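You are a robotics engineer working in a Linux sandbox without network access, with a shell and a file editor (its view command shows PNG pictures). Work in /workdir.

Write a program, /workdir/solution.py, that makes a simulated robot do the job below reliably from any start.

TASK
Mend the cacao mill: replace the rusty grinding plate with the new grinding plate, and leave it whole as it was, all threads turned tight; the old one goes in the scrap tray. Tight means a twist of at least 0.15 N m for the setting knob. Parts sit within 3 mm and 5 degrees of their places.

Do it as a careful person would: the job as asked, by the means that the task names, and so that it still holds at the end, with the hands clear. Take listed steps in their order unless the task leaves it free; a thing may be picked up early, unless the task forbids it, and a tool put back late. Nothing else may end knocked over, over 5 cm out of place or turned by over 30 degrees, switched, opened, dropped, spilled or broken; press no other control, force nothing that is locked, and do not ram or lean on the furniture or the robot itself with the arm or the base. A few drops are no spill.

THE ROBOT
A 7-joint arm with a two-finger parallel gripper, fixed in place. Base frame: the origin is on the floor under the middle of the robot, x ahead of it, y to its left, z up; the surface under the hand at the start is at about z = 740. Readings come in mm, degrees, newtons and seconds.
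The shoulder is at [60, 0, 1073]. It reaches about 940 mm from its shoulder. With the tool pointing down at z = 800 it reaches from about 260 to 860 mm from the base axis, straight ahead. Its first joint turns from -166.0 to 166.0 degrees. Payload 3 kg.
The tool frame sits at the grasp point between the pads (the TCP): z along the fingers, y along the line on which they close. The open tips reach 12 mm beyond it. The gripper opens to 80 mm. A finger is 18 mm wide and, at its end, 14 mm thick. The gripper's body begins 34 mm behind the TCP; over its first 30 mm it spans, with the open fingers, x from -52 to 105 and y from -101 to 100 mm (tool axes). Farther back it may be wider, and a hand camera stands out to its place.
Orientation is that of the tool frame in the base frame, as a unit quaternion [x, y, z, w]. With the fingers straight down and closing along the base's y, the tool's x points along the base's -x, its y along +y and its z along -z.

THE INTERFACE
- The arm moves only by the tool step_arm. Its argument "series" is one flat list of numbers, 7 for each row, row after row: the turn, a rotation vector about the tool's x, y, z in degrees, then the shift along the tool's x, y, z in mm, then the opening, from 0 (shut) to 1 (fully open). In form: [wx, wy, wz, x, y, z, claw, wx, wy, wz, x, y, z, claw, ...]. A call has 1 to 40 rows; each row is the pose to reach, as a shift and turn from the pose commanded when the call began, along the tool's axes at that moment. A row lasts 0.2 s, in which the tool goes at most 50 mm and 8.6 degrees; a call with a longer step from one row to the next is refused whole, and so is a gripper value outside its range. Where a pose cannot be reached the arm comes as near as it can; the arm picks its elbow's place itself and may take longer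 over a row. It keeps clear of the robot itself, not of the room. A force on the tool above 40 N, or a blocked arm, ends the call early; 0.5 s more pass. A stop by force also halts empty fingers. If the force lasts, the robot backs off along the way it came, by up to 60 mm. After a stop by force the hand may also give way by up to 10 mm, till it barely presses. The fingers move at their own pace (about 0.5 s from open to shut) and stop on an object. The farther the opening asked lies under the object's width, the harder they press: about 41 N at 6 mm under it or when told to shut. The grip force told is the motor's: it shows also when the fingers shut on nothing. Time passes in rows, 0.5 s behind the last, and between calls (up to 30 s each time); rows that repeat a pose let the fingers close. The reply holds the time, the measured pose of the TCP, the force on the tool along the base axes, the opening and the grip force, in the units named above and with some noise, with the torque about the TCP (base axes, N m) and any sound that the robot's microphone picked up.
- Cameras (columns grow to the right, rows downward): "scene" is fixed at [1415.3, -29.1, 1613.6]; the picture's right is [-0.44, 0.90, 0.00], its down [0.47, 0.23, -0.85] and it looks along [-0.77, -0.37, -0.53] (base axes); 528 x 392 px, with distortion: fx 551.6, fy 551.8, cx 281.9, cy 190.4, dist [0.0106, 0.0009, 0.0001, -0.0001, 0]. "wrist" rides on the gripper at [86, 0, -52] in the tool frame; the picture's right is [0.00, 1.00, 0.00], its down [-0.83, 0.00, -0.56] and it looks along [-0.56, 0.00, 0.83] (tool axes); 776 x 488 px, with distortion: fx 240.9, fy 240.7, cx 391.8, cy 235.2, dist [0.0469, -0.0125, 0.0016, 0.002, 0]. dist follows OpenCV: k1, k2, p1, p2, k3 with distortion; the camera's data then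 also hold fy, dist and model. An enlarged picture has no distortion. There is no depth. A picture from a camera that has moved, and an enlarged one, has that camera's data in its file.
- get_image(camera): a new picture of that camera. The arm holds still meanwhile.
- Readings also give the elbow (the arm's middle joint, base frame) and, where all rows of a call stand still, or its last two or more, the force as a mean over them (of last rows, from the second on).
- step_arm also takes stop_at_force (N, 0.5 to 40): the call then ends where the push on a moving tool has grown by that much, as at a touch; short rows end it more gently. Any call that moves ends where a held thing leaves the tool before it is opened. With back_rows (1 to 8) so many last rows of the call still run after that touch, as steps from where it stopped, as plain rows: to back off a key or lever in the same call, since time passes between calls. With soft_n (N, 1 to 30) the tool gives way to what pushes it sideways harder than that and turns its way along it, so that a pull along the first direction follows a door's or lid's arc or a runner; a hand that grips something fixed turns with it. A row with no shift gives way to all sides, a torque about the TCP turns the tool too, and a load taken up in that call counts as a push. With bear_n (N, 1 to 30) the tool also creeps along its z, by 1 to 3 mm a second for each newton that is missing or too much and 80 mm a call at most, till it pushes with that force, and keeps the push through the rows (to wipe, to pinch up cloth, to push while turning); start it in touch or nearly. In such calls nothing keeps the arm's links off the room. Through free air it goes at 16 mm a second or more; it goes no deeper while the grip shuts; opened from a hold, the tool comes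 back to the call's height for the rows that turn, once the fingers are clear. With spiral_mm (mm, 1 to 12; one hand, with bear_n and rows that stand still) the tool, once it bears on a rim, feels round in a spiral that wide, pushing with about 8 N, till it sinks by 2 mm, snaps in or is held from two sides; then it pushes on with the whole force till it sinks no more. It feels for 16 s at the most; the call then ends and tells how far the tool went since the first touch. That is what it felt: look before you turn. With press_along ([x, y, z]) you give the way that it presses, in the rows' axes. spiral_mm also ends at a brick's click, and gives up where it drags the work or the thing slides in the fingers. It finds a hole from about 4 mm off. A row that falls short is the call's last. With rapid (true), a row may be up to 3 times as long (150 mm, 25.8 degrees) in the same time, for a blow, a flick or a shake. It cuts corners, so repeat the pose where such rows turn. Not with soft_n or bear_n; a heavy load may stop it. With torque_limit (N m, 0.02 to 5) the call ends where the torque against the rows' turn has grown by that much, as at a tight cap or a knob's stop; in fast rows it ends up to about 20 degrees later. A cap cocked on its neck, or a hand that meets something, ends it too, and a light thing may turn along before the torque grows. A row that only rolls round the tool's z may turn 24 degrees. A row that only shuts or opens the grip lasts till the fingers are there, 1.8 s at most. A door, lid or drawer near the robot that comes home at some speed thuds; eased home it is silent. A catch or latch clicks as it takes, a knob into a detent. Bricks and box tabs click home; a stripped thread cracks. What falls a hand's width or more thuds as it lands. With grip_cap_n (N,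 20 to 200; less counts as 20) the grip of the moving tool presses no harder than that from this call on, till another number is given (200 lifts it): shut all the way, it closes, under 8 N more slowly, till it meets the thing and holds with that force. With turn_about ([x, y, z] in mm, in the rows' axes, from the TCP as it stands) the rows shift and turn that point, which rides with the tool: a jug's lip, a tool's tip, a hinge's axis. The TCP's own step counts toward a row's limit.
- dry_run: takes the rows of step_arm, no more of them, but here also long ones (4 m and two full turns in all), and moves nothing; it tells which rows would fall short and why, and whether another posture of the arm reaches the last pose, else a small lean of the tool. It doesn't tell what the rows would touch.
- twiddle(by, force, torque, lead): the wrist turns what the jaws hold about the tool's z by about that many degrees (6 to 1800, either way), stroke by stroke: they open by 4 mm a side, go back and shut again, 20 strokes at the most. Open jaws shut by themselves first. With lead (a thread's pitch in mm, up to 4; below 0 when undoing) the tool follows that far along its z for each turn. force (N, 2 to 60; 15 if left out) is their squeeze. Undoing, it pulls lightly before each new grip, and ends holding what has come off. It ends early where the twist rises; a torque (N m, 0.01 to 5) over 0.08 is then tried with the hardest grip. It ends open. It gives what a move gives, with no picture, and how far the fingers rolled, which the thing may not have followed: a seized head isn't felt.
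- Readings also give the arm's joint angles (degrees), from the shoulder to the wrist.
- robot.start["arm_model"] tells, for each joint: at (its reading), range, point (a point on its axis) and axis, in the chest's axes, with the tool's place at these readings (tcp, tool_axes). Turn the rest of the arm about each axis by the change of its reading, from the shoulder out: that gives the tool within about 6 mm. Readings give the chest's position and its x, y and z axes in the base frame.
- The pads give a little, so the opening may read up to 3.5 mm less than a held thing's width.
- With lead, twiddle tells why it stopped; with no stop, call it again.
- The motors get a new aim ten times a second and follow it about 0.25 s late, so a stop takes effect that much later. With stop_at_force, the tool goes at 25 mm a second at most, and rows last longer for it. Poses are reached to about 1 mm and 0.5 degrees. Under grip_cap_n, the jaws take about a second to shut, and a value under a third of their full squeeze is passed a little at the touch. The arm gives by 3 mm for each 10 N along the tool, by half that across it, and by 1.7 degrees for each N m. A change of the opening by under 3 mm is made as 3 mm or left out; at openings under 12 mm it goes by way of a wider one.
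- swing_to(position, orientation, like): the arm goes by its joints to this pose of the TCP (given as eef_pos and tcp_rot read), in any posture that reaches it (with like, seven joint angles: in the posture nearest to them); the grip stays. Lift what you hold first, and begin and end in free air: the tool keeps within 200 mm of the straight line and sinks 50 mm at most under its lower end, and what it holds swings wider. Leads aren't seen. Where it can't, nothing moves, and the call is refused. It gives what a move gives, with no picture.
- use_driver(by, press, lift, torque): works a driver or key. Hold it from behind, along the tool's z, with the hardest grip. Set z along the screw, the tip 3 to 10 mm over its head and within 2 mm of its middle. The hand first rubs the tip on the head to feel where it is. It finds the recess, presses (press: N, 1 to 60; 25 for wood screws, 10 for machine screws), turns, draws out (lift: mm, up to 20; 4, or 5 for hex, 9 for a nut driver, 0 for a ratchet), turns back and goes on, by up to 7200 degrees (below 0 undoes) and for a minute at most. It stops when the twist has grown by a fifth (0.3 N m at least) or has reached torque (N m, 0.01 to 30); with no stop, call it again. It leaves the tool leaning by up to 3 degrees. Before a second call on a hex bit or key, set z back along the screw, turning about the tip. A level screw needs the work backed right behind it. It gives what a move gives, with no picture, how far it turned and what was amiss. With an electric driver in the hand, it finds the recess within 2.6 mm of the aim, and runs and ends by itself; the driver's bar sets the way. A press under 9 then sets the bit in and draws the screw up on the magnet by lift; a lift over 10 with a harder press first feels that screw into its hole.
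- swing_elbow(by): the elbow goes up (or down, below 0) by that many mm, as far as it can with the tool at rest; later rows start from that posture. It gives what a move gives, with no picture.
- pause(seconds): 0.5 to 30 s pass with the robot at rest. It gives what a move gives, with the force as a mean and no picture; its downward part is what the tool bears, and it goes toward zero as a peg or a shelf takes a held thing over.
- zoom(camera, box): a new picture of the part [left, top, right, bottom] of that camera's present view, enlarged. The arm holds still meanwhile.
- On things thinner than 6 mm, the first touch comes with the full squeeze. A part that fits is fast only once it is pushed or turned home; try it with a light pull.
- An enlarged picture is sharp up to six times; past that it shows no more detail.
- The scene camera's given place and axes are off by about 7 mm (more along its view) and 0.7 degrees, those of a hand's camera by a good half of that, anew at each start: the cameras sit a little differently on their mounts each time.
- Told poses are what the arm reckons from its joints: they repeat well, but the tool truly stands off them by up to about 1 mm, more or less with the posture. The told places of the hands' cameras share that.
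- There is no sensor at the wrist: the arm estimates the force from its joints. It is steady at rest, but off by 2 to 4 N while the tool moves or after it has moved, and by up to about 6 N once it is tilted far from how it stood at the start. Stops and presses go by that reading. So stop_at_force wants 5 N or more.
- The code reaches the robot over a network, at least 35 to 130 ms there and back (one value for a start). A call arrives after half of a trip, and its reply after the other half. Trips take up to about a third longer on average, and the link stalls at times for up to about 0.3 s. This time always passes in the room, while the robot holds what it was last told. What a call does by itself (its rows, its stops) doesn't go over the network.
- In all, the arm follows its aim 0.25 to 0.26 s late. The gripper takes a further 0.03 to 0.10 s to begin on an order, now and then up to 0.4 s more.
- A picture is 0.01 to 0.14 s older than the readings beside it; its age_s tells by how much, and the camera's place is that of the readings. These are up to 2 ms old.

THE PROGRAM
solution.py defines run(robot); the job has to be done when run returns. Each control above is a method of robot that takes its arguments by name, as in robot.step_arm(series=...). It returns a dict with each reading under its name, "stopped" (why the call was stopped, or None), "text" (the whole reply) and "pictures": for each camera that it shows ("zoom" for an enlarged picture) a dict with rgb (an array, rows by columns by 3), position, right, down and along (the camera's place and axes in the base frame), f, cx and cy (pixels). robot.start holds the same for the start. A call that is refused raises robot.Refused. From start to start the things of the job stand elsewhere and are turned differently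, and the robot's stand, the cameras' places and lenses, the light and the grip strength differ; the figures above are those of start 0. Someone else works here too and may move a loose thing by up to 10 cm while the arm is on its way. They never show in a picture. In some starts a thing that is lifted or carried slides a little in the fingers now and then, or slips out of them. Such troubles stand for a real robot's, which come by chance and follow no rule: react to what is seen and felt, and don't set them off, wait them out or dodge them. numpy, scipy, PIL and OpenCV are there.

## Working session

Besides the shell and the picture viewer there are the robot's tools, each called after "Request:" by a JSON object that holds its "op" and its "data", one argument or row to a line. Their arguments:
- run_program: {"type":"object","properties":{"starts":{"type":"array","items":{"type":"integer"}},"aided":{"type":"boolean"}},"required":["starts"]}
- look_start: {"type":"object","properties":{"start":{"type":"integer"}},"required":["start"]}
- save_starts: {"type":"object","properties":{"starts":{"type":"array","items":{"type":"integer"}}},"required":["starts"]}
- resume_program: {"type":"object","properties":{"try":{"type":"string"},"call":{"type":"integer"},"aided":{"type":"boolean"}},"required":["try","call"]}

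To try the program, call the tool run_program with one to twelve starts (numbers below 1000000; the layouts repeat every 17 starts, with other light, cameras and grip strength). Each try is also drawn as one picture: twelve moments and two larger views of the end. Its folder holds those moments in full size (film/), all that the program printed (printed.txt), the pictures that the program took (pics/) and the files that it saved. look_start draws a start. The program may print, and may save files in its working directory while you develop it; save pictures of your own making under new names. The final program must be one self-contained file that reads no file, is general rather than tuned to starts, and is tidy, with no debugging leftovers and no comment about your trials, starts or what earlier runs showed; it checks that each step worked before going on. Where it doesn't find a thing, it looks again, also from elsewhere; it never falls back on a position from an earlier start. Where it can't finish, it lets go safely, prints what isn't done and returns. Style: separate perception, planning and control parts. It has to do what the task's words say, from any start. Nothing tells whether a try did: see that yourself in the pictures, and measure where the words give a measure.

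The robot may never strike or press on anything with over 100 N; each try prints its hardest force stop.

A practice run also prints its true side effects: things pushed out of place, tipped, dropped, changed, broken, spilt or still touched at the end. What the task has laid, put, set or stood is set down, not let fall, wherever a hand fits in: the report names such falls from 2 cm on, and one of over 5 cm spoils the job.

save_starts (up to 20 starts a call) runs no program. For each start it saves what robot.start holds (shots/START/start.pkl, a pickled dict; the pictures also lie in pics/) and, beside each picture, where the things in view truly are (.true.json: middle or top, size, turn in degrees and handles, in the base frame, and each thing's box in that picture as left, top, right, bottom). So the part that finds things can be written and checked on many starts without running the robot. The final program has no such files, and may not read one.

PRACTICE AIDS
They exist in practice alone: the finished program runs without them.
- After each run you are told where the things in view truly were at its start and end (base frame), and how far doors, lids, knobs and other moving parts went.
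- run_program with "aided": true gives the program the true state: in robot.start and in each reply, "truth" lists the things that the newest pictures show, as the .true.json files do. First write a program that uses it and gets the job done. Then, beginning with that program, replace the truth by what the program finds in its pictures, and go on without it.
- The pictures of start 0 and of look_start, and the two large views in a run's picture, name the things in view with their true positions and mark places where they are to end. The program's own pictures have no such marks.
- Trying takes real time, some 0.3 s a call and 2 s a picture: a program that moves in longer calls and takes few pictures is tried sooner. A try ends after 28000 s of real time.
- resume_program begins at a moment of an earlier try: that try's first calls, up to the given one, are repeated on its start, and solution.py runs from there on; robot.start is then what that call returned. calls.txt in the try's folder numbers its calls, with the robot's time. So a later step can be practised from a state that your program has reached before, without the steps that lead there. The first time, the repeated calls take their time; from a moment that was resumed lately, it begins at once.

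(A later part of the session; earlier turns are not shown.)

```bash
        """Screws the knob on (1) or off (-1), a turn at a time, centring on it before each.

        Tells whether the turning came to the end that is named by `until`.
        """
        arm, bench = self.arm, self.bench
        yaw = self.kinematics.middle_yaw(bench.where[KNOB].p) + 85 * way
        for _ in range(14):
            arm.jaws(KNOB.opening)
            arm.line(Pose.hand(bench.where[KNOB] @ (0, 0, KNOB.grip_height), self.hand_yaw))
            arm.roll(yaw - self.hand_yaw)
            if not self.eyes.confirm(KNOB):
                self.lost = KNOB
                raise Trouble("the setting knob is out of sight")
            arm.settle(Pose.hand(bench.where[KNOB] @ (0, 0, KNOB.grip_height), yaw))
            before = arm.pose
            why = arm.twiddle(by=360 * way, lead=THREAD_PITCH * way, force=self.KNOB_SQUEEZE,
                              **options)
            bench.note(KNOB, bench.where[KNOB].raised(arm.height_over(before)))
            if until in why:
                return True
        return False

    # --- Putting the runner and hopper right ---

    def stand_up(self):
        """Swings the toppled runner back onto its foot, by its hopper."""
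        arm, bench = self.arm, self.bench
        grip, angle = self.planner.righting(bench.where[RUNNER])
        if self.approach(RUNNER, grip, FULL_OPENING):
            arm.jaws(HOPPER.width - 4)
            swing = self.planner.swing(bench.where[RUNNER], arm.aim, angle, 36)
            arm.follow(swing, stop_at_force=20)
            arm.feel(arm.aim.raised(-20))
            arm.jaws(FULL_OPENING)
            self.lose(RUNNER, arm.pose)
            arm.rise(Bench.HOVER)
            self.recover()

    def straighten(self, hopper):
        """Lifts the hopper off the collar of the parked runner and lowers it onto it squarely."""
        arm, runner = self.arm, self.bench.where[RUNNER]
        grip = self.planner.any_grip(HOPPER, hopper)
        arm.aim_opening = FULL_OPENING
        self.travel(grip.raised(Bench.HOVER))
        if not arm.feel(grip, 3):
            raise Trouble("something keeps the fingers from the hopper")
        arm.jaws(HOPPER.width - 4)
        arm.rise(10, step=3)
        hopper = self.eyes.hopper(runner.raised(10)) or hopper.raised(10)
        home = Pose.level(runner.p, hopper.yaw) @ hopper.inverse() @ arm.pose
        arm.settle(home.raised(10))
        arm.feel(home.raised(-3))
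        arm.jaws(FULL_OPENING)
        arm.rise(Bench.HOVER)

    # --- Setting parts down ---

    def park(self):
        """Stands the held part on a free spot of the board."""
        arm, taken = self.arm, []
        for _ in range(4):
            place = self.planner.parking(arm.held, arm.pose, arm.hold, taken)
            self.carry(place)
            if self.eyes.is_bare(arm.held, place):
                return self.set_down(place)
            taken.append(place)
        raise Trouble(f"no free place for the {arm.held.name}")

    def set_down(self, place, opening=None):
        """Lowers the held part till it touches, and lets go."""
        arm = self.arm
        doubt = 6 if self.check_hold() and place.tilt < 1 else 30
        hand = place @ arm.hold.inverse()
        arm.line(hand.raised(doubt + 4))
        if arm.feel(hand.raised(-16)) or arm.height_over(hand) > doubt:
            raise Trouble(f"the {arm.held.name} did not touch down where it should")
        self.release(arm.held, place, opening)

    def let_go(self):
        """Lowers the held part onto whatever is under it."""
        arm = self.arm
        arm.feel(arm.aim.raised(self.bench.level - 20 - arm.pose.p[2]), 4)
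        arm.jaws(arm.held.opening)

    def release(self, part, place, opening=None):
        """Lets go of the part that stands at `place`, rises, and looks at it."""
        arm, bench = self.arm, self.bench
        arm.jaws(opening or part.opening - 4)
        bench.note(part, place)
        arm.rise(bench.headroom(part, place))
        if place.tilt > 1:
            self.lose(part, place)
        elif not self.eyes.confirm(part, any_turn=True):
            self.lost = part
        self.recover()

    def insert(self, part):
        """Threads the held part onto the spindle, down to its seat.  Gives its pose there."""
        arm, bench = self.arm, self.bench
        short, leeway = (KNOB_THREAD, 4.5) if part is KNOB else (0, 2)
        for twist in (0, 0, 4, -4):
            seat = self.aim_at_spindle(part).raised(short).spun(twist)
            hand = seat @ arm.hold.inverse()
            arm.settle(hand.raised(bench.level + SPINDLE_TOP + 3 - seat.p[2]))
            arm.feel(hand.raised(-5), 2.5)
            for _ in range(3):
                if arm.height_over(hand) > leeway:
                    arm.spiral(3)
            if arm.height_over(hand) <= leeway:
                return seat
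            arm.rise(bench.level + SPINDLE_TOP + 25 - (arm.pose @ arm.hold).p[2], step=8)
        self.park()
        raise Trouble(f"the {part.name} does not go onto its seat")

    def aim_at_spindle(self, part):
        """Brings the held part over the spindle and looks at both.  Gives the seat to go for."""
        arm, bench = self.arm, self.bench
        seat, stand = self.planner.seat(part, arm.pose, arm.hold), bench.where[STAND]
        for attempt in range(4):
            if seat is None:
                break
            self.carry(seat)
            if attempt == 0:
                self.keep_track(STAND)
            if stand.is_near(bench.where[STAND], 1, 1):
                bench.note(STAND, stand)    # it has not moved, and was measured better before
            if not self.check_hold():
                break
            seat = self.planner.seat(part, arm.pose, arm.hold)
            if seat and arm.pose.is_near(seat @ arm.hold.inverse(), 8, 6):
                return seat
        self.park()
        raise Trouble(f"the {part.name} needs a new grip")


def run(robot):
    job = Job(robot)
    try:
        job.mend()
    except Exception as trouble:    # whatever it is, the hand must not stay loaded
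        print("Stopped:", trouble)
        job.give_up()
        print("Not done:", "; ".join(name for name, _ in job.steps))
E
sh dev/build.sh; awk 'length>100{print FILENAME": "FNR": "length}' dev/src/*.py; python -m pyflakes solution.py 2>&1 | head; time OMP_NUM_THREADS=1 python dev/replay.py 054 | cut -c1-600
```

```text
2147 solution.py
dev/src/30_planning.py: 388: 101
dev/src/50_task.py: 342: 101
python3.13: No module named pyflakes
054_start410 411/411 same
054_start411 407/407 same
054_start412 387/387 same
054_start413 422/422 same
054_start414 360/360 same
054_start415 410/410 same
054_start416 406/406 same
054_start417 375/375 same
054_start418 379/379 same
054_start419 407/407 same
054_start420 403/403 same
054_start421 378/378 same
real	5m51.289s
user	10m42.338s
sys	0m6.301s
```

```bash
cd /workdir; ls; ls dev dev/src; wc -l dev/src/*.py solution.py; cat dev/build.sh
```

```text
dev
pics
runs
shots
solution.py
start0
dev:
LT.pkl
base.py
brief.py
build.sh
build_aided.sh
bundle.py
cal.pkl
cal2.pkl
ed.py
hook.py
hop.py
inject.py
last.sh
logs.py
margin.py
mkleaf.py
mock.py
mockall.sh
mont.py
moves.py
ov.py
pv.py
replay.py
shp.py
src
src_052
src_054
src_before_tumble
src_tumble0
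stub.py
t213.py
tfall.py
tleaf.py
tprof.py
tr.py
zs.py

dev/src:
00_head.py
10_things.py
20_perception.py
30_planning.py
40_control.py
50_task.py
   241 dev/src/00_head.py
   298 dev/src/10_things.py
   553 dev/src/20_perception.py
   402 dev/src/30_planning.py
   109 dev/src/40_control.py
   544 dev/src/50_task.py
  2147 solution.py
  4294 total
cd /workdir; cat dev/src/*.py > solution.py; [ "$1" = dev ] && cat dev/hook.py >> solution.py; python -c "import solution" ; rm -f trace.txt; wc -l solution.py
```

```bash
cd /workdir; cat dev/hook.py; cat dev/inject.py; cat dev/last.sh; cat dev/ed.py
```

```text
# ---- development hook: logs only ----
import pickle, time, traceback, sys
np.set_printoptions(suppress=True, precision=1, linewidth=200)
TN = {KNOB: 'setting knob', CRANK: 'mill crank', RUNNER: 'mill runner', OLD_PLATE: 'rusty grinding plate', NEW_PLATE: 'grinding plate', TRAY: 'scrap tray', STAND: 'cacao mill stand'}
TN[HOPPER] = 'copper hopper'
TC = {HOPPER: (0, 0, 36), KNOB: (0, 0, 12), CRANK: (39.5, 0, 23), RUNNER: (0, 0, 37.5), OLD_PLATE: (0, 0, 8), NEW_PLATE: (0, 0, 8), TRAY: (0, 0, 10), STAND: (0, 0, 78)}
_T = {}; _t = [0]; _LOG = []; _sup = [0]; _job = []; _F = open('trace.txt', 'w')
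def _p(*a): print('%6.1f' % _t[0], *a, file=_F, flush=True)
def _err(th, P):
    t = _T.get(TN.get(th))
    if P is None: return 'NONE' + (' true %s yaw %s tilt %s' % (t['centre'], t['yaw'], t['tilt']) if t else '')
    if not t: return '%s yaw %.0f tilt %.0f' % (P.p, P.yaw, P.tilt)
    return 'err %s yaw %.1f tilt %.0f/%.0f' % (P @ TC[th] - t['centre'], wrap(P.yaw - t['yaw'], th.symmetry or 1e-9), P.tilt, t['tilt'])
def _wrap(cls, name, after=None, before=None):
    f = getattr(cls, name)
    def g(s, *a, **k):
        if before: before(s, *a, **k)
        r = f(s, *a, **k)
        if after: after(s, r, *a, **k)
        return r
    setattr(cls, name, g)
def _read(s, rep):
    _t[0] = rep['t']
    for t in rep.get('truth', []): _T[t['name']] = t
    extra = [l for l in rep.get('text', '').split('\n') if any(w in l for w in ('sound', 'heard', 'leant', 'blocked', 'thud', 'crack'))]
    if (rep['stopped'] and 'as much as was asked' not in rep['stopped'] and 'it sank' not in rep['stopped'] and 'come off' not in rep['stopped'] and 'torque asked' not in rep['stopped']) or extra: _p('   !!', rep['stopped'], extra, rep['eef_pos'], rep['ft_force'], rep['joint angles'])
_wrap(Arm, 'read', before=_read)
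def _view(s, r, picture, **k):
    pic = dict(picture); pic['rgb'] = cv2.imencode('.png', pic['rgb'][:, :, ::-1])[1]
    _LOG.append(dict(tag='t%.0f' % _t[0], pic=pic, truth=dict(_T), p=s.arm.pose.p, R=s.arm.pose.R, opening=s.arm.opening, mount=(s.mount.p, s.mount.R), cast=s.cast,
                     where={t.name: (P.p, P.R) for t, P in s.bench.where.items()}, held=s.arm.held and (s.arm.held.name, s.arm.hold.p, s.arm.hold.R), board=s.bench.board, level=s.bench.level))
_wrap(Eyes, 'view', _view)
_wrap(Fit, '__init__', lambda s, r, *a, **k: _sup.append(s.support))
def _s(): m = max(_sup); _sup[:] = [0]; return 'sup %.2f #%d' % (m, len(_LOG) - 1)
_wrap(Eyes, 'measure', lambda s, r, th, *a, **k: _p('  measure', th.name, _err(th, r), _s()), lambda *a, **k: _s())
_wrap(Eyes, 'measure_fallen', lambda s, r, th, *a, **k: _p('  fallen', k, th.name, _err(th, r), _s()), lambda *a, **k: _s())
_wrap(Eyes, 'held_part', lambda s, r: _p('  held', s.arm.held.name, _err(s.arm.held, r and s.arm.pose @ r), r and ('slid', r @ (0, 0, 15) - s.arm.hold @ (0, 0, 15), round(r.angle_to(s.arm.hold), 1)), _s()), lambda *a, **k: _s())
_wrap(Eyes, 'is_bare', lambda s, r, *a: r or _p('  NOT BARE', _s()))
_wrap(Arm, 'twiddle', lambda s, r, **k: _p('  twiddle', k['by'], r, s.pose.p, s.force, s.joints.round()))
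_wrap(Arm, 'spiral', lambda s, r, *a: _p('  spiral', s.pose.p, s.stopped))
_wrap(Arm, 'shut', lambda s, r: _p('  shut', s.opening, s.force))
_wrap(Arm, 'feel', lambda s, r, g, *a: _p('  feel', r, s.pose.p - g.p, s.force))
_wrap(Job, 'travel', lambda s, r, g: _p('  at', s.arm.pose.p, s.arm.pose.hand_angles.round(), 'q', s.arm.joints.round(), 'gap %d' % s.planner.arm_gaps(s.arm.joints[None])[0]))
_wrap(Job, 'calibrate', lambda s, r: _p('calibrated', s.eyes.mount.p, Rotation.from_matrix(s.eyes.mount.R).as_rotvec(degrees=True), _err(STAND, s.bench.where[STAND]), s.bench.level, _sup[-1]))
_wrap(Job, 'note_mill', lambda s, r, v, m: _p('mill', m.p, round(m.yaw), 'crank', round(s.bench.crank_turn), 'leaflet', LEAFLET in s.bench.where and (s.bench.where[LEAFLET].p, round(s.bench.where[LEAFLET].yaw)), np.array(v.cast) * 100))
for _n in ('find', 'fetch', 'insert', 'park', 'back_off'): _wrap(Job, _n, before=lambda s, *a, _n=_n, **k: _p(_n.upper(), getattr(a[0], 'name', '') if a else ''))
_wrap(Trouble, '__init__', lambda s, r, *a: _p('TROUBLE', a))
INJECT = {}
_BY = {t.name: t for t in (*TN, LEAFLET)}
_follow = Arm.follow
def _dropping(s, poses, **o):
    """lets the held part fall on the way, as a test of the recovery"""
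    drops = INJECT.get('drops', []); caller = sys._getframe(1).f_code.co_name; poses = list(poses)
    if drops and s.held and s.held.name == drops[0][0] and caller == 'travel':
        name, skip, radius = drops[0]; axis = _job[0].bench.where[STAND].p
        d = [apart((P @ s.hold).p, axis) for P in poses]
        hit = [k for k in range(len(d)) if (d[k] >= radius if d[0] < d[-1] else d[k] <= radius)]
        if skip: drops[0] = (name, skip - 1, radius)
        elif hit:
            drops.pop(0); part, hold = s.held, s.hold; k = hit[0]
            if k: _follow(s, poses[:k])
            goal = poses[k]
            if k and abs(d[k] - d[k - 1]) > 1: goal = s.between(poses[k - 1], poses[k], (radius - d[k - 1]) / (d[k] - d[k - 1]))
            _follow(s, [goal] * 2); s.held = None; s.claw = min(1, part.opening / 80); _follow(s, [goal] * 5)
            _p('DROPPED', name, (s.pose @ hold).p - axis); s.claw = 0; _follow(s, [s.aim] * 3)
            raise Slipped(part, s.pose @ hold)
    return _follow(s, poses, **o)
Arm.follow = _dropping
_init = Job.__init__
def _restore(s, robot):
    now = robot.start; e = INJECT.get('entry')
    if e: robot.start = dict(INJECT['start']); robot.start['pictures'] = {'wrist': dict(INJECT['start']['pictures']['wrist'], rgb=np.zeros((488, 776, 3), np.uint8))}
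    _init(s, robot); _job.append(s)
    if e:
        if 'eef_pos' not in now: now = robot.pause(seconds=0.5)
        s.arm.read(now); s.arm.aim = s.arm.pose; s.arm.claw = 0 if e['held'] else s.arm.opening / 80
        b = s.bench; b.where = {_BY[n]: Pose(*P) for n, P in e['where'].items()}; b.board, b.level, b.crank_turn = e['board'], e['level'], INJECT['crank_turn']
        s.eyes.mount, s.eyes.cast = Pose(*e['mount']), e['cast']
        if e['held']: s.arm.held, s.arm.hold = _BY[e['held'][0]], Pose(*e['held'][1:])
        s.lost = _BY.get(INJECT.get('lost')); s.steps = [s.steps[k] for k in INJECT['steps']]
Job.__init__ = _restore
_run = run; _REC = []
def _pack(r): return {**r, 'pictures': {c: dict(p, rgb=cv2.imencode('.png', p['rgb'])[1]) for c, p in (r.get('pictures') or {}).items()}}
def run(robot):
    class R:
        Refused = robot.Refused; start = robot.start
        def __getattr__(s, n):
            def f(**k):
                r = getattr(robot, n)(**k); _REC.append((n, k, _pack(r)))
                for t in r.get('truth', []): _T[t['name']] = t
                return r
            return f
    try: _run(R())
    except Exception: traceback.print_exc(file=sys.stdout)
    _p('END', time.process_time()); pickle.dump(_LOG, open('log.pkl', 'wb')); pickle.dump((_pack(robot.start), _REC), open('rec.pkl', 'wb'))
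def _collect(s):
    """drops the held part at a random spot beside the spindle and takes pictures of it"""
    import os
    r = np.random.default_rng(int.from_bytes(os.urandom(4), 'little')); arm = s.arm; part = arm.held
    rad = r.uniform(*INJECT['collect']); arm.line(arm.aim.shifted(rad * heading(r.uniform(0, 360))), 20); arm.jaws(part.opening); s.robot.pause(seconds=2)
    arm.line(arm.aim.raised(60), 20); s.eyes.wide(); s.eyes.scene(); used = []
    for k in range(3):
        c = np.array(_T[TN[part]]['centre'], float); c[2] = min(c[2], 790)
        used += s.planner.viewpoints(np.r_[c[:2], 752], 260, 1, arm.pose, used); s.travel(used[-1]); s.eyes.wide()
        c = np.array(_T[TN[part]]['centre'], float); s.eyes.close(part, Pose(np.r_[c[:2], 752]), 25, True)
    print('radius', round(rad), [(n, (np.array(_T[n]['centre']) - s.bench.where[STAND].p).round(), _T[n]['tilt']) for n in [TN[part]] + [TN[HOPPER]] * (part is RUNNER)])
_mend = Job.mend
Job.mend = lambda s: _collect(s) if 'collect' in INJECT else _mend(s)
"""dev build with a logged state and test drops:  inject.py "dict(run=..., entry=..., steps=(a,b), lost=..., drops=[(name, skip, radius)])" """
import sys,os,pickle,glob,base64,numpy as np
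os.system('sh /workdir/dev/build.sh dev'); c=eval(sys.argv[1])
if 'run' in c:
    d=glob.glob(f"/workdir/runs/{c['run']}*")[0]; L=pickle.load(open(d+'/log.pkl','rb')); e=L[c['entry']]
    st=pickle.load(open(f"/workdir/shots/{d.split('start')[-1]}/start.pkl",'rb')); w=dict(st['pictures']['wrist']); w.pop('rgb'); st['pictures']={'wrist':w}; st.pop('truth',0)
    f=next(x for x in L if x['board'] is not None and x['held'] is None and 'new plate' in x['where'])['where']
    yaw=lambda R:np.degrees(np.arctan2(R[1,0],R[0,0]))
    c.update(entry={k:v for k,v in e.items() if k not in('pic','truth')},start=st,crank_turn=yaw(f['crank'][1])-yaw(f["mill's stand"][1])+0.7)
open('/workdir/solution.py','a').write("import base64\nINJECT.update(pickle.loads(base64.b64decode(%r)))\n"%base64.b64encode(pickle.dumps(c)))
cd /workdir; d=$(ls -d runs/* | tail -1); echo $d; grep -v 'measure.*NONE\|twiddle' $d/trace.txt | cut -c1-170 | head -${1:-70}
def sub(f, old, new, n=1):
    f='/workdir/dev/src/'+f if not f.startswith('/') else f
    import glob
    f=glob.glob(f+'*')[0]; s=open(f).read()
    assert s.count(old)==n, (f, s.count(old), old)
    open(f,'w').write(s.replace(old,new))
```

```bash
cd /workdir; cat dev/src/00_head.py dev/src/10_things.py
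```

```text
"""Mend the cacao mill: swap the rusty grinding plate for the new one.

The mill is a stack on a fixed spindle: plate, runner (which carries the hopper), crank and
setting knob.  The upper parts are taken off and parked on the work board, the plates are
exchanged with the hand leaning so that the spindle passes between the gripper and its camera,
and the stack is rebuilt.  Each part is looked at before it is gripped, in the fingers, and after
it is let go.  After a setback the step is taken up again from what is then seen.

The file holds, in this order: geometry, the shapes of the things, perception, planning, control
and the job.  Lengths are in mm, angles in degrees, forces in N and twists in N m.
"""
import contextlib
import functools
import itertools
import math
from dataclasses import dataclass, replace

import cv2
import numpy as np
from scipy.spatial import ConvexHull
from scipy.spatial.transform import Rotation


class Trouble(Exception):
    """A step could not be done."""


class NoWay(Trouble):
    """No motion that is in reach and clear was found."""


class Slipped(Trouble):
    """The held part has left the fingers."""

    def __init__(self, part, pose):
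        super().__init__(f"the {part.name} slipped out of the fingers")
        self.part, self.pose = part, pose


# =================================================================================================
# Geometry
# =================================================================================================

UP = np.array([0.0, 0.0, 1.0])


def turn(axes, degrees):
    return Rotation.from_euler(axes, degrees, degrees=True).as_matrix()


def wrap(angle, period=360.0):
    """The angle nearest to zero that differs from this one by whole periods."""
    return (angle + period / 2) % period - period / 2


def heading(yaw):
    return np.array([math.cos(math.radians(yaw)), math.sin(math.radians(yaw)), 0.0])


def azimuth(vector):
    return math.degrees(math.atan2(vector[1], vector[0]))


def tipped(toward, degrees):
    """The turn that tips an upright thing toward a heading."""
    return Rotation.from_rotvec(degrees * heading(toward + 90), degrees=True).as_matrix()


def unit(vectors):
    return vectors / np.maximum(np.linalg.norm(vectors, axis=-1, keepdims=True), 1e-9)


def apart(a, b):
    """Level distance between two points."""
    return float(np.hypot(a[0] - b[0], a[1] - b[1]))


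def grid(centre, radius, step):
    """Points on a level disc."""
    ticks = np.arange(-radius, radius + 1, step)
    points = np.array([(x, y, 0) for x in ticks for y in ticks], float)
    return centre + points[np.hypot(points[:, 0], points[:, 1]) <= radius]


class Pose:
    """A rigid frame: origin p, axes in the columns of R.  `@` applies it to poses or points."""

    def __init__(self, p=(0, 0, 0), R=None):
        self.p = np.array(p, float)
        self.R = np.eye(3) if R is None else np.array(R, float)

    @classmethod
    def level(cls, p, yaw):
        return cls(p, turn("z", yaw))

    @classmethod
    def hand(cls, p, yaw, lean=0.0, roll=0.0):
        """A tool pose, fingers down.  The camera faces `yaw`; a negative lean raises it."""
        return cls(p, turn("ZYX", [yaw, -lean, roll]) @ turn("y", 180))

    @classmethod
    def of_tool(cls, readings):
        return cls(readings["eef_pos"], Rotation.from_quat(readings["tcp_rot"]).as_matrix())

    def __matmul__(self, other):
        if isinstance(other, Pose):
            return Pose(self.p + self.R @ other.p, self.R @ other.R)
        return np.asarray(other, float) @ self.R.T + self.p

    def inverse(self):
        return Pose(-self.R.T @ self.p, self.R.T)

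    def shifted(self, by):
        return Pose(self.p + by, self.R)

    def raised(self, by):
        return Pose(self.p + by * UP, self.R)

    def nudged(self, change):
        """Shifted by (x, y, z) and turned by a rotation vector, both in its own axes."""
        return self @ Pose(change[:3], Rotation.from_rotvec(change[3:], degrees=True).as_matrix())

    def spun(self, by):
        """Turned about its own z."""
        return self.nudged((0, 0, 0, 0, 0, by))

    def toward(self, other, share):
        """The pose that lies a share of the way to another."""
        twist = Rotation.from_matrix(self.R.T @ other.R).as_rotvec()
        return Pose(self.p + share * (other.p - self.p),
                    self.R @ Rotation.from_rotvec(share * twist).as_matrix())

    def distance_to(self, other):
        return float(np.linalg.norm(other.p - self.p))

    def angle_to(self, other):
        return math.degrees(Rotation.from_matrix(self.R.T @ other.R).magnitude())

    def is_near(self, other, distance, angle):
        """Whether another pose is within a level distance and an angle of this one."""
        return apart(self.p, other.p) < distance and self.angle_to(other) < angle

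    @property
    def yaw(self):
        return azimuth(self.R[:, 0])

    @property
    def tilt(self):
        return math.degrees(math.acos(np.clip(self.R[2, 2], -1, 1)))

    @property
    def hand_angles(self):
        """Yaw, lean and roll of a tool pose."""
        x, y, z = self.R.T
        return np.degrees([math.atan2(-x[1], -x[0]), math.atan2(-x[2], math.hypot(x[0], x[1])),
                           math.atan2(y[2], -z[2])])


class Box:
    """A box, grown by `rounding` on every side."""

    def __init__(self, low, high, pose=Pose(), rounding=0.0):
        self.low, self.high = np.array(low, float), np.array(high, float)
        self.pose, self.rounding = pose, rounding

    def placed(self, pose):
        return Box(self.low, self.high, pose @ self.pose, self.rounding)

    def corners(self):
        return self.pose @ list(itertools.product(*zip(self.low, self.high)))

    def distance(self, points):
        local = (points - self.pose.p) @ self.pose.R
        out = np.maximum(self.low - local, local - self.high)
        outside = np.linalg.norm(np.maximum(out, 0), axis=-1)
        return outside + np.minimum(out.max(axis=-1), 0) - self.rounding


class Drum:
    """A cylinder about its frame's z, hollow where it has a bore."""

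    def __init__(self, radius, bottom, top, bore=0.0, pose=Pose()):
        self.radius, self.bottom, self.top, self.bore, self.pose = radius, bottom, top, bore, pose

    def placed(self, pose):
        return Drum(self.radius, self.bottom, self.top, self.bore, pose @ self.pose)

    def corners(self):
        return self.pose @ dots(ring(self.radius, self.bottom), ring(self.radius, self.top))

    def distance(self, points):
        local = (points - self.pose.p) @ self.pose.R
        r, z = np.hypot(local[..., 0], local[..., 1]), local[..., 2]
        side = np.maximum(r - self.radius, self.bore - r) if self.bore else r - self.radius
        end = np.maximum(z - self.top, self.bottom - z)
        outside = np.hypot(np.maximum(side, 0), np.maximum(end, 0))
        return outside + np.minimum(np.maximum(side, end), 0)


# An edge is an array with a row of (point, tangent, radius) for every `step` mm.  With a radius
# it stands for a round bar, whose outline depends on where it is seen from.

def line(a, b, radius=0.0, step=1.5):
    a, b = np.array(a, float), np.array(b, float)
    count = max(2, round(np.linalg.norm(b - a) / step))
    shares = (np.arange(count)[:, None] + 0.5) / count
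    return np.hstack([a + shares * (b - a), np.tile([*unit(b - a), radius], (count, 1))])


def loop(corners, radius=0.0, step=1.5):
    return np.vstack([line(corners[k - 1], corners[k], radius, step) for k in range(len(corners))])


def square(half, z, radius=0.0, step=1.5):
    corners = [(half, half, z), (-half, half, z), (-half, -half, z), (half, -half, z)]
    return loop(corners, radius, step)


def ring(radius, z, step=2.0):
    angles = np.linspace(0, 2 * math.pi, round(2 * math.pi * radius / step), endpoint=False)
    cos, sin, zero = np.cos(angles), np.sin(angles), 0 * angles
    return np.column_stack([radius * cos, radius * sin, zero + z, -sin, cos, zero, zero])


def sides(radius, bottom, top, x=0.0, step=1.5):
    """The flanks of an upright cylinder."""
    return line((x, 0, bottom), (x, 0, top), radius, step)


def uprights(half, bottom, top, radius):
    """The four upright edges of a square post."""
    return np.vstack([line((x, y, bottom), (x, y, top), radius)
                      for x in (-half, half) for y in (-half, half)])


def dots(*edges, count=24):
    """A few points, spread evenly along the edges."""
    points = np.vstack(edges)[:, :3]
    return points[np.linspace(0, len(points), count, endpoint=False).astype(int)]


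# =================================================================================================
# The things of the job.  Each has its origin under its axis, and z up as it sits on the mill.
# =================================================================================================

CAMERA_AT = np.array([86.0, 0.0, -52.0])    # in the tool frame
FULL_OPENING = 80.0
TABLE_Z, BOARD_THICKNESS, TRAY_FLOOR, STAND_DECK = 740.0, 12.0, 4.0, 11.0
SPINDLE_TOP, KNOB_THREAD, THREAD_PITCH = 156.0, 7.5, 1.25
UPRIGHT = 8.0       # the most that a part may tilt and still count as standing
ANY_YAW = tuple(range(0, 360, 15))

# Hues: the logarithms of red and of blue over green.  DARK has that of lightness before them.
WOOD, GREEN, YELLOW, GREY = (0.17, -0.3), (-0.45, -0.25), (0.1, -0.9), (0.0, 0.03)
RED, RUST, COPPER, BRASS = (0.9, 0.05), (0.5, -0.2), (0.65, -0.5), (0.25, -0.7)
DARK = (2.7, 0.2, 0.0)


@dataclass(eq=False)
class Thing:
    """The shape and the looks of a thing, and how it is handled."""

    name: str
    solids: list
    edges: list                 # its outline in pictures
    marks: list                 # (hue, points that have it, points that don't)
    symmetry: float = 90.0      # the turn about z that leaves it the same; 0 for any
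    seat: float = 0.0           # height of its origin on the mill, over the board
    grip_height: float = 0.0
    width: float = 0.0          # between the fingers
    grip_yaws: tuple = ()
    leans: tuple = (0,)         # of the hand that takes it; the first is the best
    handles: tuple = ()         # other places at which it can be taken, from any side
    balls: tuple = ()           # (x, y, z, radius) of balls that cover it
    footprint: tuple = ()       # (x, y, radius) of discs that cover what it stands on
    tumbles: tuple = ((), ())   # the pitches and the rolls at which it may lie after a fall
    blobs: tuple = ()           # (hue, radius) of the patches that it shows however it lies

    def outline(self, eye):
        """Points and tangents of the edges; round bars show theirs where the sight grazes them."""
        rows = np.vstack(self.edges)
        rows = np.vstack([rows, rows[rows[:, 6] > 0] * [1, 1, 1, 1, 1, 1, -1]])
        points, tangents, radii = rows[:, :3], rows[:, 3:6], rows[:, 6:]
        aside = np.cross(tangents, eye - points)
        sine = np.clip(radii / (np.linalg.norm(aside, axis=1, keepdims=True) + 1e-6), -1, 1)
        toward = np.cross(unit(aside), tangents)
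        return points + radii * (unit(aside) * np.sqrt(1 - sine ** 2) + toward * sine), tangents

    def placed(self, pose):
        return [solid.placed(pose) for solid in self.solids]

    def bottom(self, pose):
        """The height of its lowest point."""
        return (pose @ self.corners)[:, 2].min()

    def corners(self):
        return np.vstack([solid.corners() for solid in self.solids])

    @property
    def bounds(self):
        """The lowest and the highest corner of a box round it."""
        return np.array([self.corners.min(axis=0), self.corners.max(axis=0)])

    @property
    def middle(self):
        return self.bounds.mean(axis=0)

    @property
    def opening(self):
        """How wide the fingers come at it."""
        return min(FULL_OPENING, self.width + 24)


def plate(name, hue, height):
    return Thing(
        name,
        solids=[Drum(27.9, 0, height - 0.1)],
        edges=[ring(27.9, 0), ring(27.9, height), sides(27.9, 1, 14), square(9.45, height, step=1)],
        marks=[(hue, dots(ring(18, height), ring(24, height)), dots(ring(42, 6)))],
        seat=46, grip_height=17, width=55.4, grip_yaws=ANY_YAW, leans=(-42,),
        balls=((17, 0, 8, 13), (-17, 0, 8, 13), (0, 17, 8, 13), (0, -17, 8, 13)),
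        footprint=((0, 0, 28),), tumbles=(range(0, 76, 15), (0,)), blobs=((hue, 26),))


def leaflet_frame(half, low, high):
    """The edges of a rectangle on the leaflet's leaning face."""
    corners = [(-half, 0, low), (half, 0, low), (half, 0, high), (-half, 0, high)]
    return loop(LEAFLET_FACE @ corners, step=6)


LEAFLET_FACE = Pose(R=turn("x", 28))
LEAFLET = Thing(
    "leaflet",
    solids=[Box((-209, -12, 1), (209, -0.5, 299), LEAFLET_FACE),
            Box((-209, -200, 0), (209, -70, 130))],
    edges=[leaflet_frame(210, 0, 300)],
    marks=[(GREY, dots(leaflet_frame(200, 10, 290), leaflet_frame(185, 20, 150), count=80),
            dots(leaflet_frame(228, -18, 318), count=40))],
    symmetry=360)

TRAY = Thing(
    "scrap tray",
    solids=[Box((57.2, -58, 0), (59.8, 58, 19.8), Pose(R=turn("z", side)))
            for side in range(0, 360, 90)],
    edges=[square(60, 20, step=3), square(57, 20, step=3), square(59, 0, step=3)],
    marks=[(YELLOW, dots(square(52, 8), square(30, 4), count=48), dots(square(76, 8), count=32))])

STAND = Thing(
    "mill's stand",
    solids=[Box((-70.4, -70.4, 4.2), (70.4, 70.4, 7.1), rounding=4.2),
            Drum(63.5, 0, 24.9, bore=60.3), Drum(24, 0, 46), Drum(3.8, 0, 155.3)],
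    edges=[square(70.4, 4.2, 4.2, step=4), square(70.4, 7.1, 4.2, step=4),
           ring(63.5, 24.9, step=4), ring(60.3, 24.9, step=4),
           sides(4, 66, 140, step=3), ring(3, SPINDLE_TOP, step=1)],
    marks=[(GREEN, dots(square(66, 10), ring(50, 11), count=48), dots(square(90, 3), count=32))])

KNOB = Thing(
    "setting knob",
    solids=[Drum(13.9, 11.4, 22), Drum(12.9, 11.4, 23.9), Drum(12.7, 0, 2.85), Drum(8, 0, 11.4)],
    edges=[ring(14.2, 11.4, step=1.2), ring(13, 24, step=1.2), sides(14.6, 12.4, 21, step=1),
           ring(13, 0, step=1.2), ring(12.7, 2.85, step=1.2)],
    marks=[(RED, dots(ring(5, 20), ring(9, 18)), dots(ring(28, 16)))],
    symmetry=0, seat=141, grip_height=21, width=28.3, grip_yaws=ANY_YAW,
    balls=((0, 0, 12, 17),), footprint=((0, 0, 15),),
    tumbles=(range(0, 181, 15), (0,)), blobs=((RED, 13), (BRASS, 13)))

CRANK = Thing(
    "crank",
    solids=[Box((-14.55, -14.55, 0.4), (14.55, 14.55, 14.8), rounding=0.4),
            Box((15, -7.9, 0), (87, 7.9, 5.1)), Drum(11.4, 8, 45, pose=Pose((82.1, 0, 0)))],
    edges=[square(14.55, 0.4, 0.4), square(14.55, 14.8, 0.4), square(8.66, 15.2),
           uprights(14.55, 1, 15, 0.4), sides(11.5, 16, 38, x=82.1),
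           *(line((16, y, z), (84, y, z), step=2.5) for y in (-7.9, 7.9) for z in (0, 5.1))],
    marks=[(GREY, dots(square(12, 14), *(line((18, y, 5), (64, y, 5)) for y in (-3, 3)), count=32),
            dots(line((-20, -27, 5), (64, -20, 5)), line((-20, 27, 5), (64, 20, 5))))],
    symmetry=360, seat=125, grip_height=14, width=29.4, grip_yaws=(0, 180),
    handles=((82.1, 0, 30),),
    balls=((0, 0, 12, 20), (30, 0, 5, 10), (55, 0, 5, 10), (81, 0, 10, 15), (81, 0, 35, 15)),
    footprint=((0, 0, 21), (42, 0, 14), (81, 0, 14)),
    tumbles=((-25, -8, 8, 25), range(-135, 136, 15)), blobs=((GREY, 14),))

# The runner is carried by its square end, with the hopper riding loose on its collar.
RUNNER = Thing(
    "runner",
    solids=[Drum(27.9, 0, 15.2), Drum(21, 16, 42), Drum(26, 36, 48, bore=20),
            Drum(29.2, 47, 55.8, bore=26.75), Drum(12, 0, 61.3),
            Box((-7, -7, 60), (7, 7, 73.8), rounding=1)],
    edges=[ring(27.9, 0), ring(27.9, 15.2), sides(27.9, 0, 15.2), ring(12.05, 61.3),
           square(7, 73.8, 1, step=1), ring(5, 74.8, step=1.2), uprights(7, 64, 74, 1)],
    marks=[(DARK, dots(ring(23, 56), ring(16, 56)), dots(ring(42, 56)))],
    seat=62, grip_height=77.5, width=15.7, grip_yaws=(0, 90, 180, 270), leans=(0, 10, -10, 18, -18),
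    balls=tuple((x, y, z, 16) for x, y in ((16, 0), (-16, 0), (0, 16), (0, -16)) for z in (14, 42)),
    footprint=((0, 0, 30),), tumbles=(range(0, 41, 10), (0,)), blobs=((COPPER, 22),))

HOPPER = Thing(
    "hopper",
    solids=RUNNER.solids, edges=[ring(29.5, 55.85), ring(26.75, 55.85)], marks=RUNNER.marks,
    symmetry=0, grip_height=54, width=59, grip_yaws=ANY_YAW)
COCKED = [Pose(3 * heading(yaw) + 3 * UP, tipped(yaw, 9.5)) for yaw in range(0, 360, 45)]

TOPPLED = Thing(
    "toppled hopper",
    solids=[Drum(22.6, 16, 44), Drum(25.5, 34, 44), Drum(29.2, 43, 55.8), Drum(22, 0, 12),
            Drum(10, 0, 66)],
    edges=[*HOPPER.edges, ring(23, 16), sides(23, 17, 26, step=1), sides(29.5, 44, 56, step=1),
           *(sides(23 + 0.38 * (z - 26), z - 1, z + 1) for z in range(27, 44, 2))],
    marks=[], symmetry=0, tumbles=(range(50, 131, 10), (0,)))

OLD_PLATE = plate("rusty plate", RUST, 15.4)
NEW_PLATE = plate("new plate", GREY, 14.85)
PLATES = (OLD_PLATE, NEW_PLATE)


class Bench:
    """Where the things are believed to be."""

    HOVER = 45.0

    def __init__(self):
        self.where = {}
        self.level = TABLE_Z + BOARD_THICKNESS      # the top of the work board
        self.board = None           # rows of (outward direction, offset) for the board's edges
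        self.crank_turn = 0.0       # how the crank is to stand against the stand
        self.fallen = set()         # the parts that may be lying anyhow

    def note(self, thing, pose):
        """Takes a new sighting in; the stand carries its parts along."""
        if thing is STAND and STAND in self.where:
            motion = pose @ self.where[STAND].inverse()
            self.where.update({part: motion @ self.where[part] for part in self.mill})
        self.where[thing] = pose
        if self.on_spindle(pose):
            self.fallen.discard(thing)

    def take(self, part):
        """Notes that a part has gone into the fingers."""
        del self.where[part]
        self.fallen.discard(part)

    @property
    def mill(self):
        """The stand and the parts that are on it."""
        return [thing for thing, pose in self.where.items() if self.on_spindle(pose)]

    @property
    def table(self):
        return Box((-2e3, -2e3, 0), (2e3, 2e3, self.level))

    def obstacles(self, ignore=()):
        return [solid for thing, pose in self.where.items() if thing not in ignore
                for solid in thing.placed(pose)]

    def margins(self, points):
        """How far inside each of the board's edges the points lie."""
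        return -(points[..., :2] @ self.board[:, :2].T + self.board[:, 2])

    def on_spindle(self, pose):
        return apart(pose.p, self.where[STAND].p) < 10

    def covers(self, thing, point, half):
        """Whether a point lies over a square about a thing's axis."""
        return thing in self.where and np.abs(self.where[thing].inverse() @ point)[:2].max() < half

    def floor(self, point):
        """The height of the top that lies under a point."""
        if self.covers(TRAY, point, 45):
            return self.level + TRAY_FLOOR
        if self.covers(STAND, point, 72):
            return self.level + STAND_DECK
        return self.level - BOARD_THICKNESS if self.margins(point).min() < 0 else self.level

    def seats(self, part):
        """The poses in which a part sits right on the mill."""
        stand = self.where[STAND]
        yaw = stand.yaw + self.crank_turn
        if part is CRANK and RUNNER in self.where:
            yaw += wrap(self.where[RUNNER].yaw - yaw, 90)
        yaws = [yaw] if part in (CRANK, RUNNER) else stand.yaw + np.arange(0, 360, 90)
        return [Pose.level(stand.p + part.seat * UP, yaw) for yaw in yaws]

    def is_seated(self, part):
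        pose = self.where.get(part)
        if pose is None or pose.tilt >= UPRIGHT or not self.on_spindle(pose):
            return False
        return any(abs(pose.p[2] - seat.p[2]) < 2.5
                   and (not part.symmetry or abs(wrap(pose.yaw - seat.yaw)) < 4)
                   for seat in self.seats(part))

    def lies_in_tray(self, part):
        pose = self.where.get(part)
        return pose is not None and pose.tilt < UPRIGHT and self.covers(TRAY, pose.p, 45)

    def is_toppled(self, part):
        """Whether it is the runner, lying on its side.  Its pose is then that of its hopper."""
        return part is RUNNER and self.where[part].tilt > 45

    def headroom(self, part, pose):
        """How far a part at this pose has to rise before it may move sideways."""
        if self.on_spindle(pose):
            return max(self.HOVER, self.level + SPINDLE_TOP + 12 - pose.p[2])
        return max(self.HOVER, part.bounds[1, 2] - part.grip_height + 25)

    def rests(self, thing, guess):
        """The poses in which a thing that shows about at `guess` can be standing."""
        def level(z):
            return Pose.level((*guess.p[:2], z), guess.yaw)

        if thing is STAND:
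            return [guess]
        if self.on_spindle(guess):
            return [level(self.level + thing.seat + rise) for rise in (0, 7, 14, 21)]
        if thing is not TRAY and self.floor(guess.p) > self.level:
            return [level(self.floor(guess.p))]

        # On the board, beside it, or leaning on its edge.
        margins, radius = self.margins(guess.p), thing.bounds[1, 1]
        inside, outward = margins.min(), self.board[margins.argmin()]
        table, poses = self.level - BOARD_THICKNESS, []
        if inside > -10:
            poses.append(level(self.level))
        if inside < 10 - radius:
            poses.append(level(table))
        if -radius - 10 < inside < 10 and radius > 20:
            sine = BOARD_THICKNESS / (radius + np.clip(-inside, 0, radius))
            tilt = tipped(azimuth(outward), math.degrees(math.asin(sine)))
            poses.append(Pose(level(table + radius * sine).p, tilt @ guess.R))
        return poses

    def tumbles(self, thing, point):
        """The poses in which a fallen thing can lie or lean, with its middle over a point."""
        floor, poses = self.floor(point), []
        for angles in itertools.product(range(0, 360, 10), *thing.tumbles):
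            R = turn("ZYX", angles)
            pose = Pose(point - R @ thing.middle, R)
            poses.append(pose.raised(floor - thing.bottom(pose)))
        return poses
```

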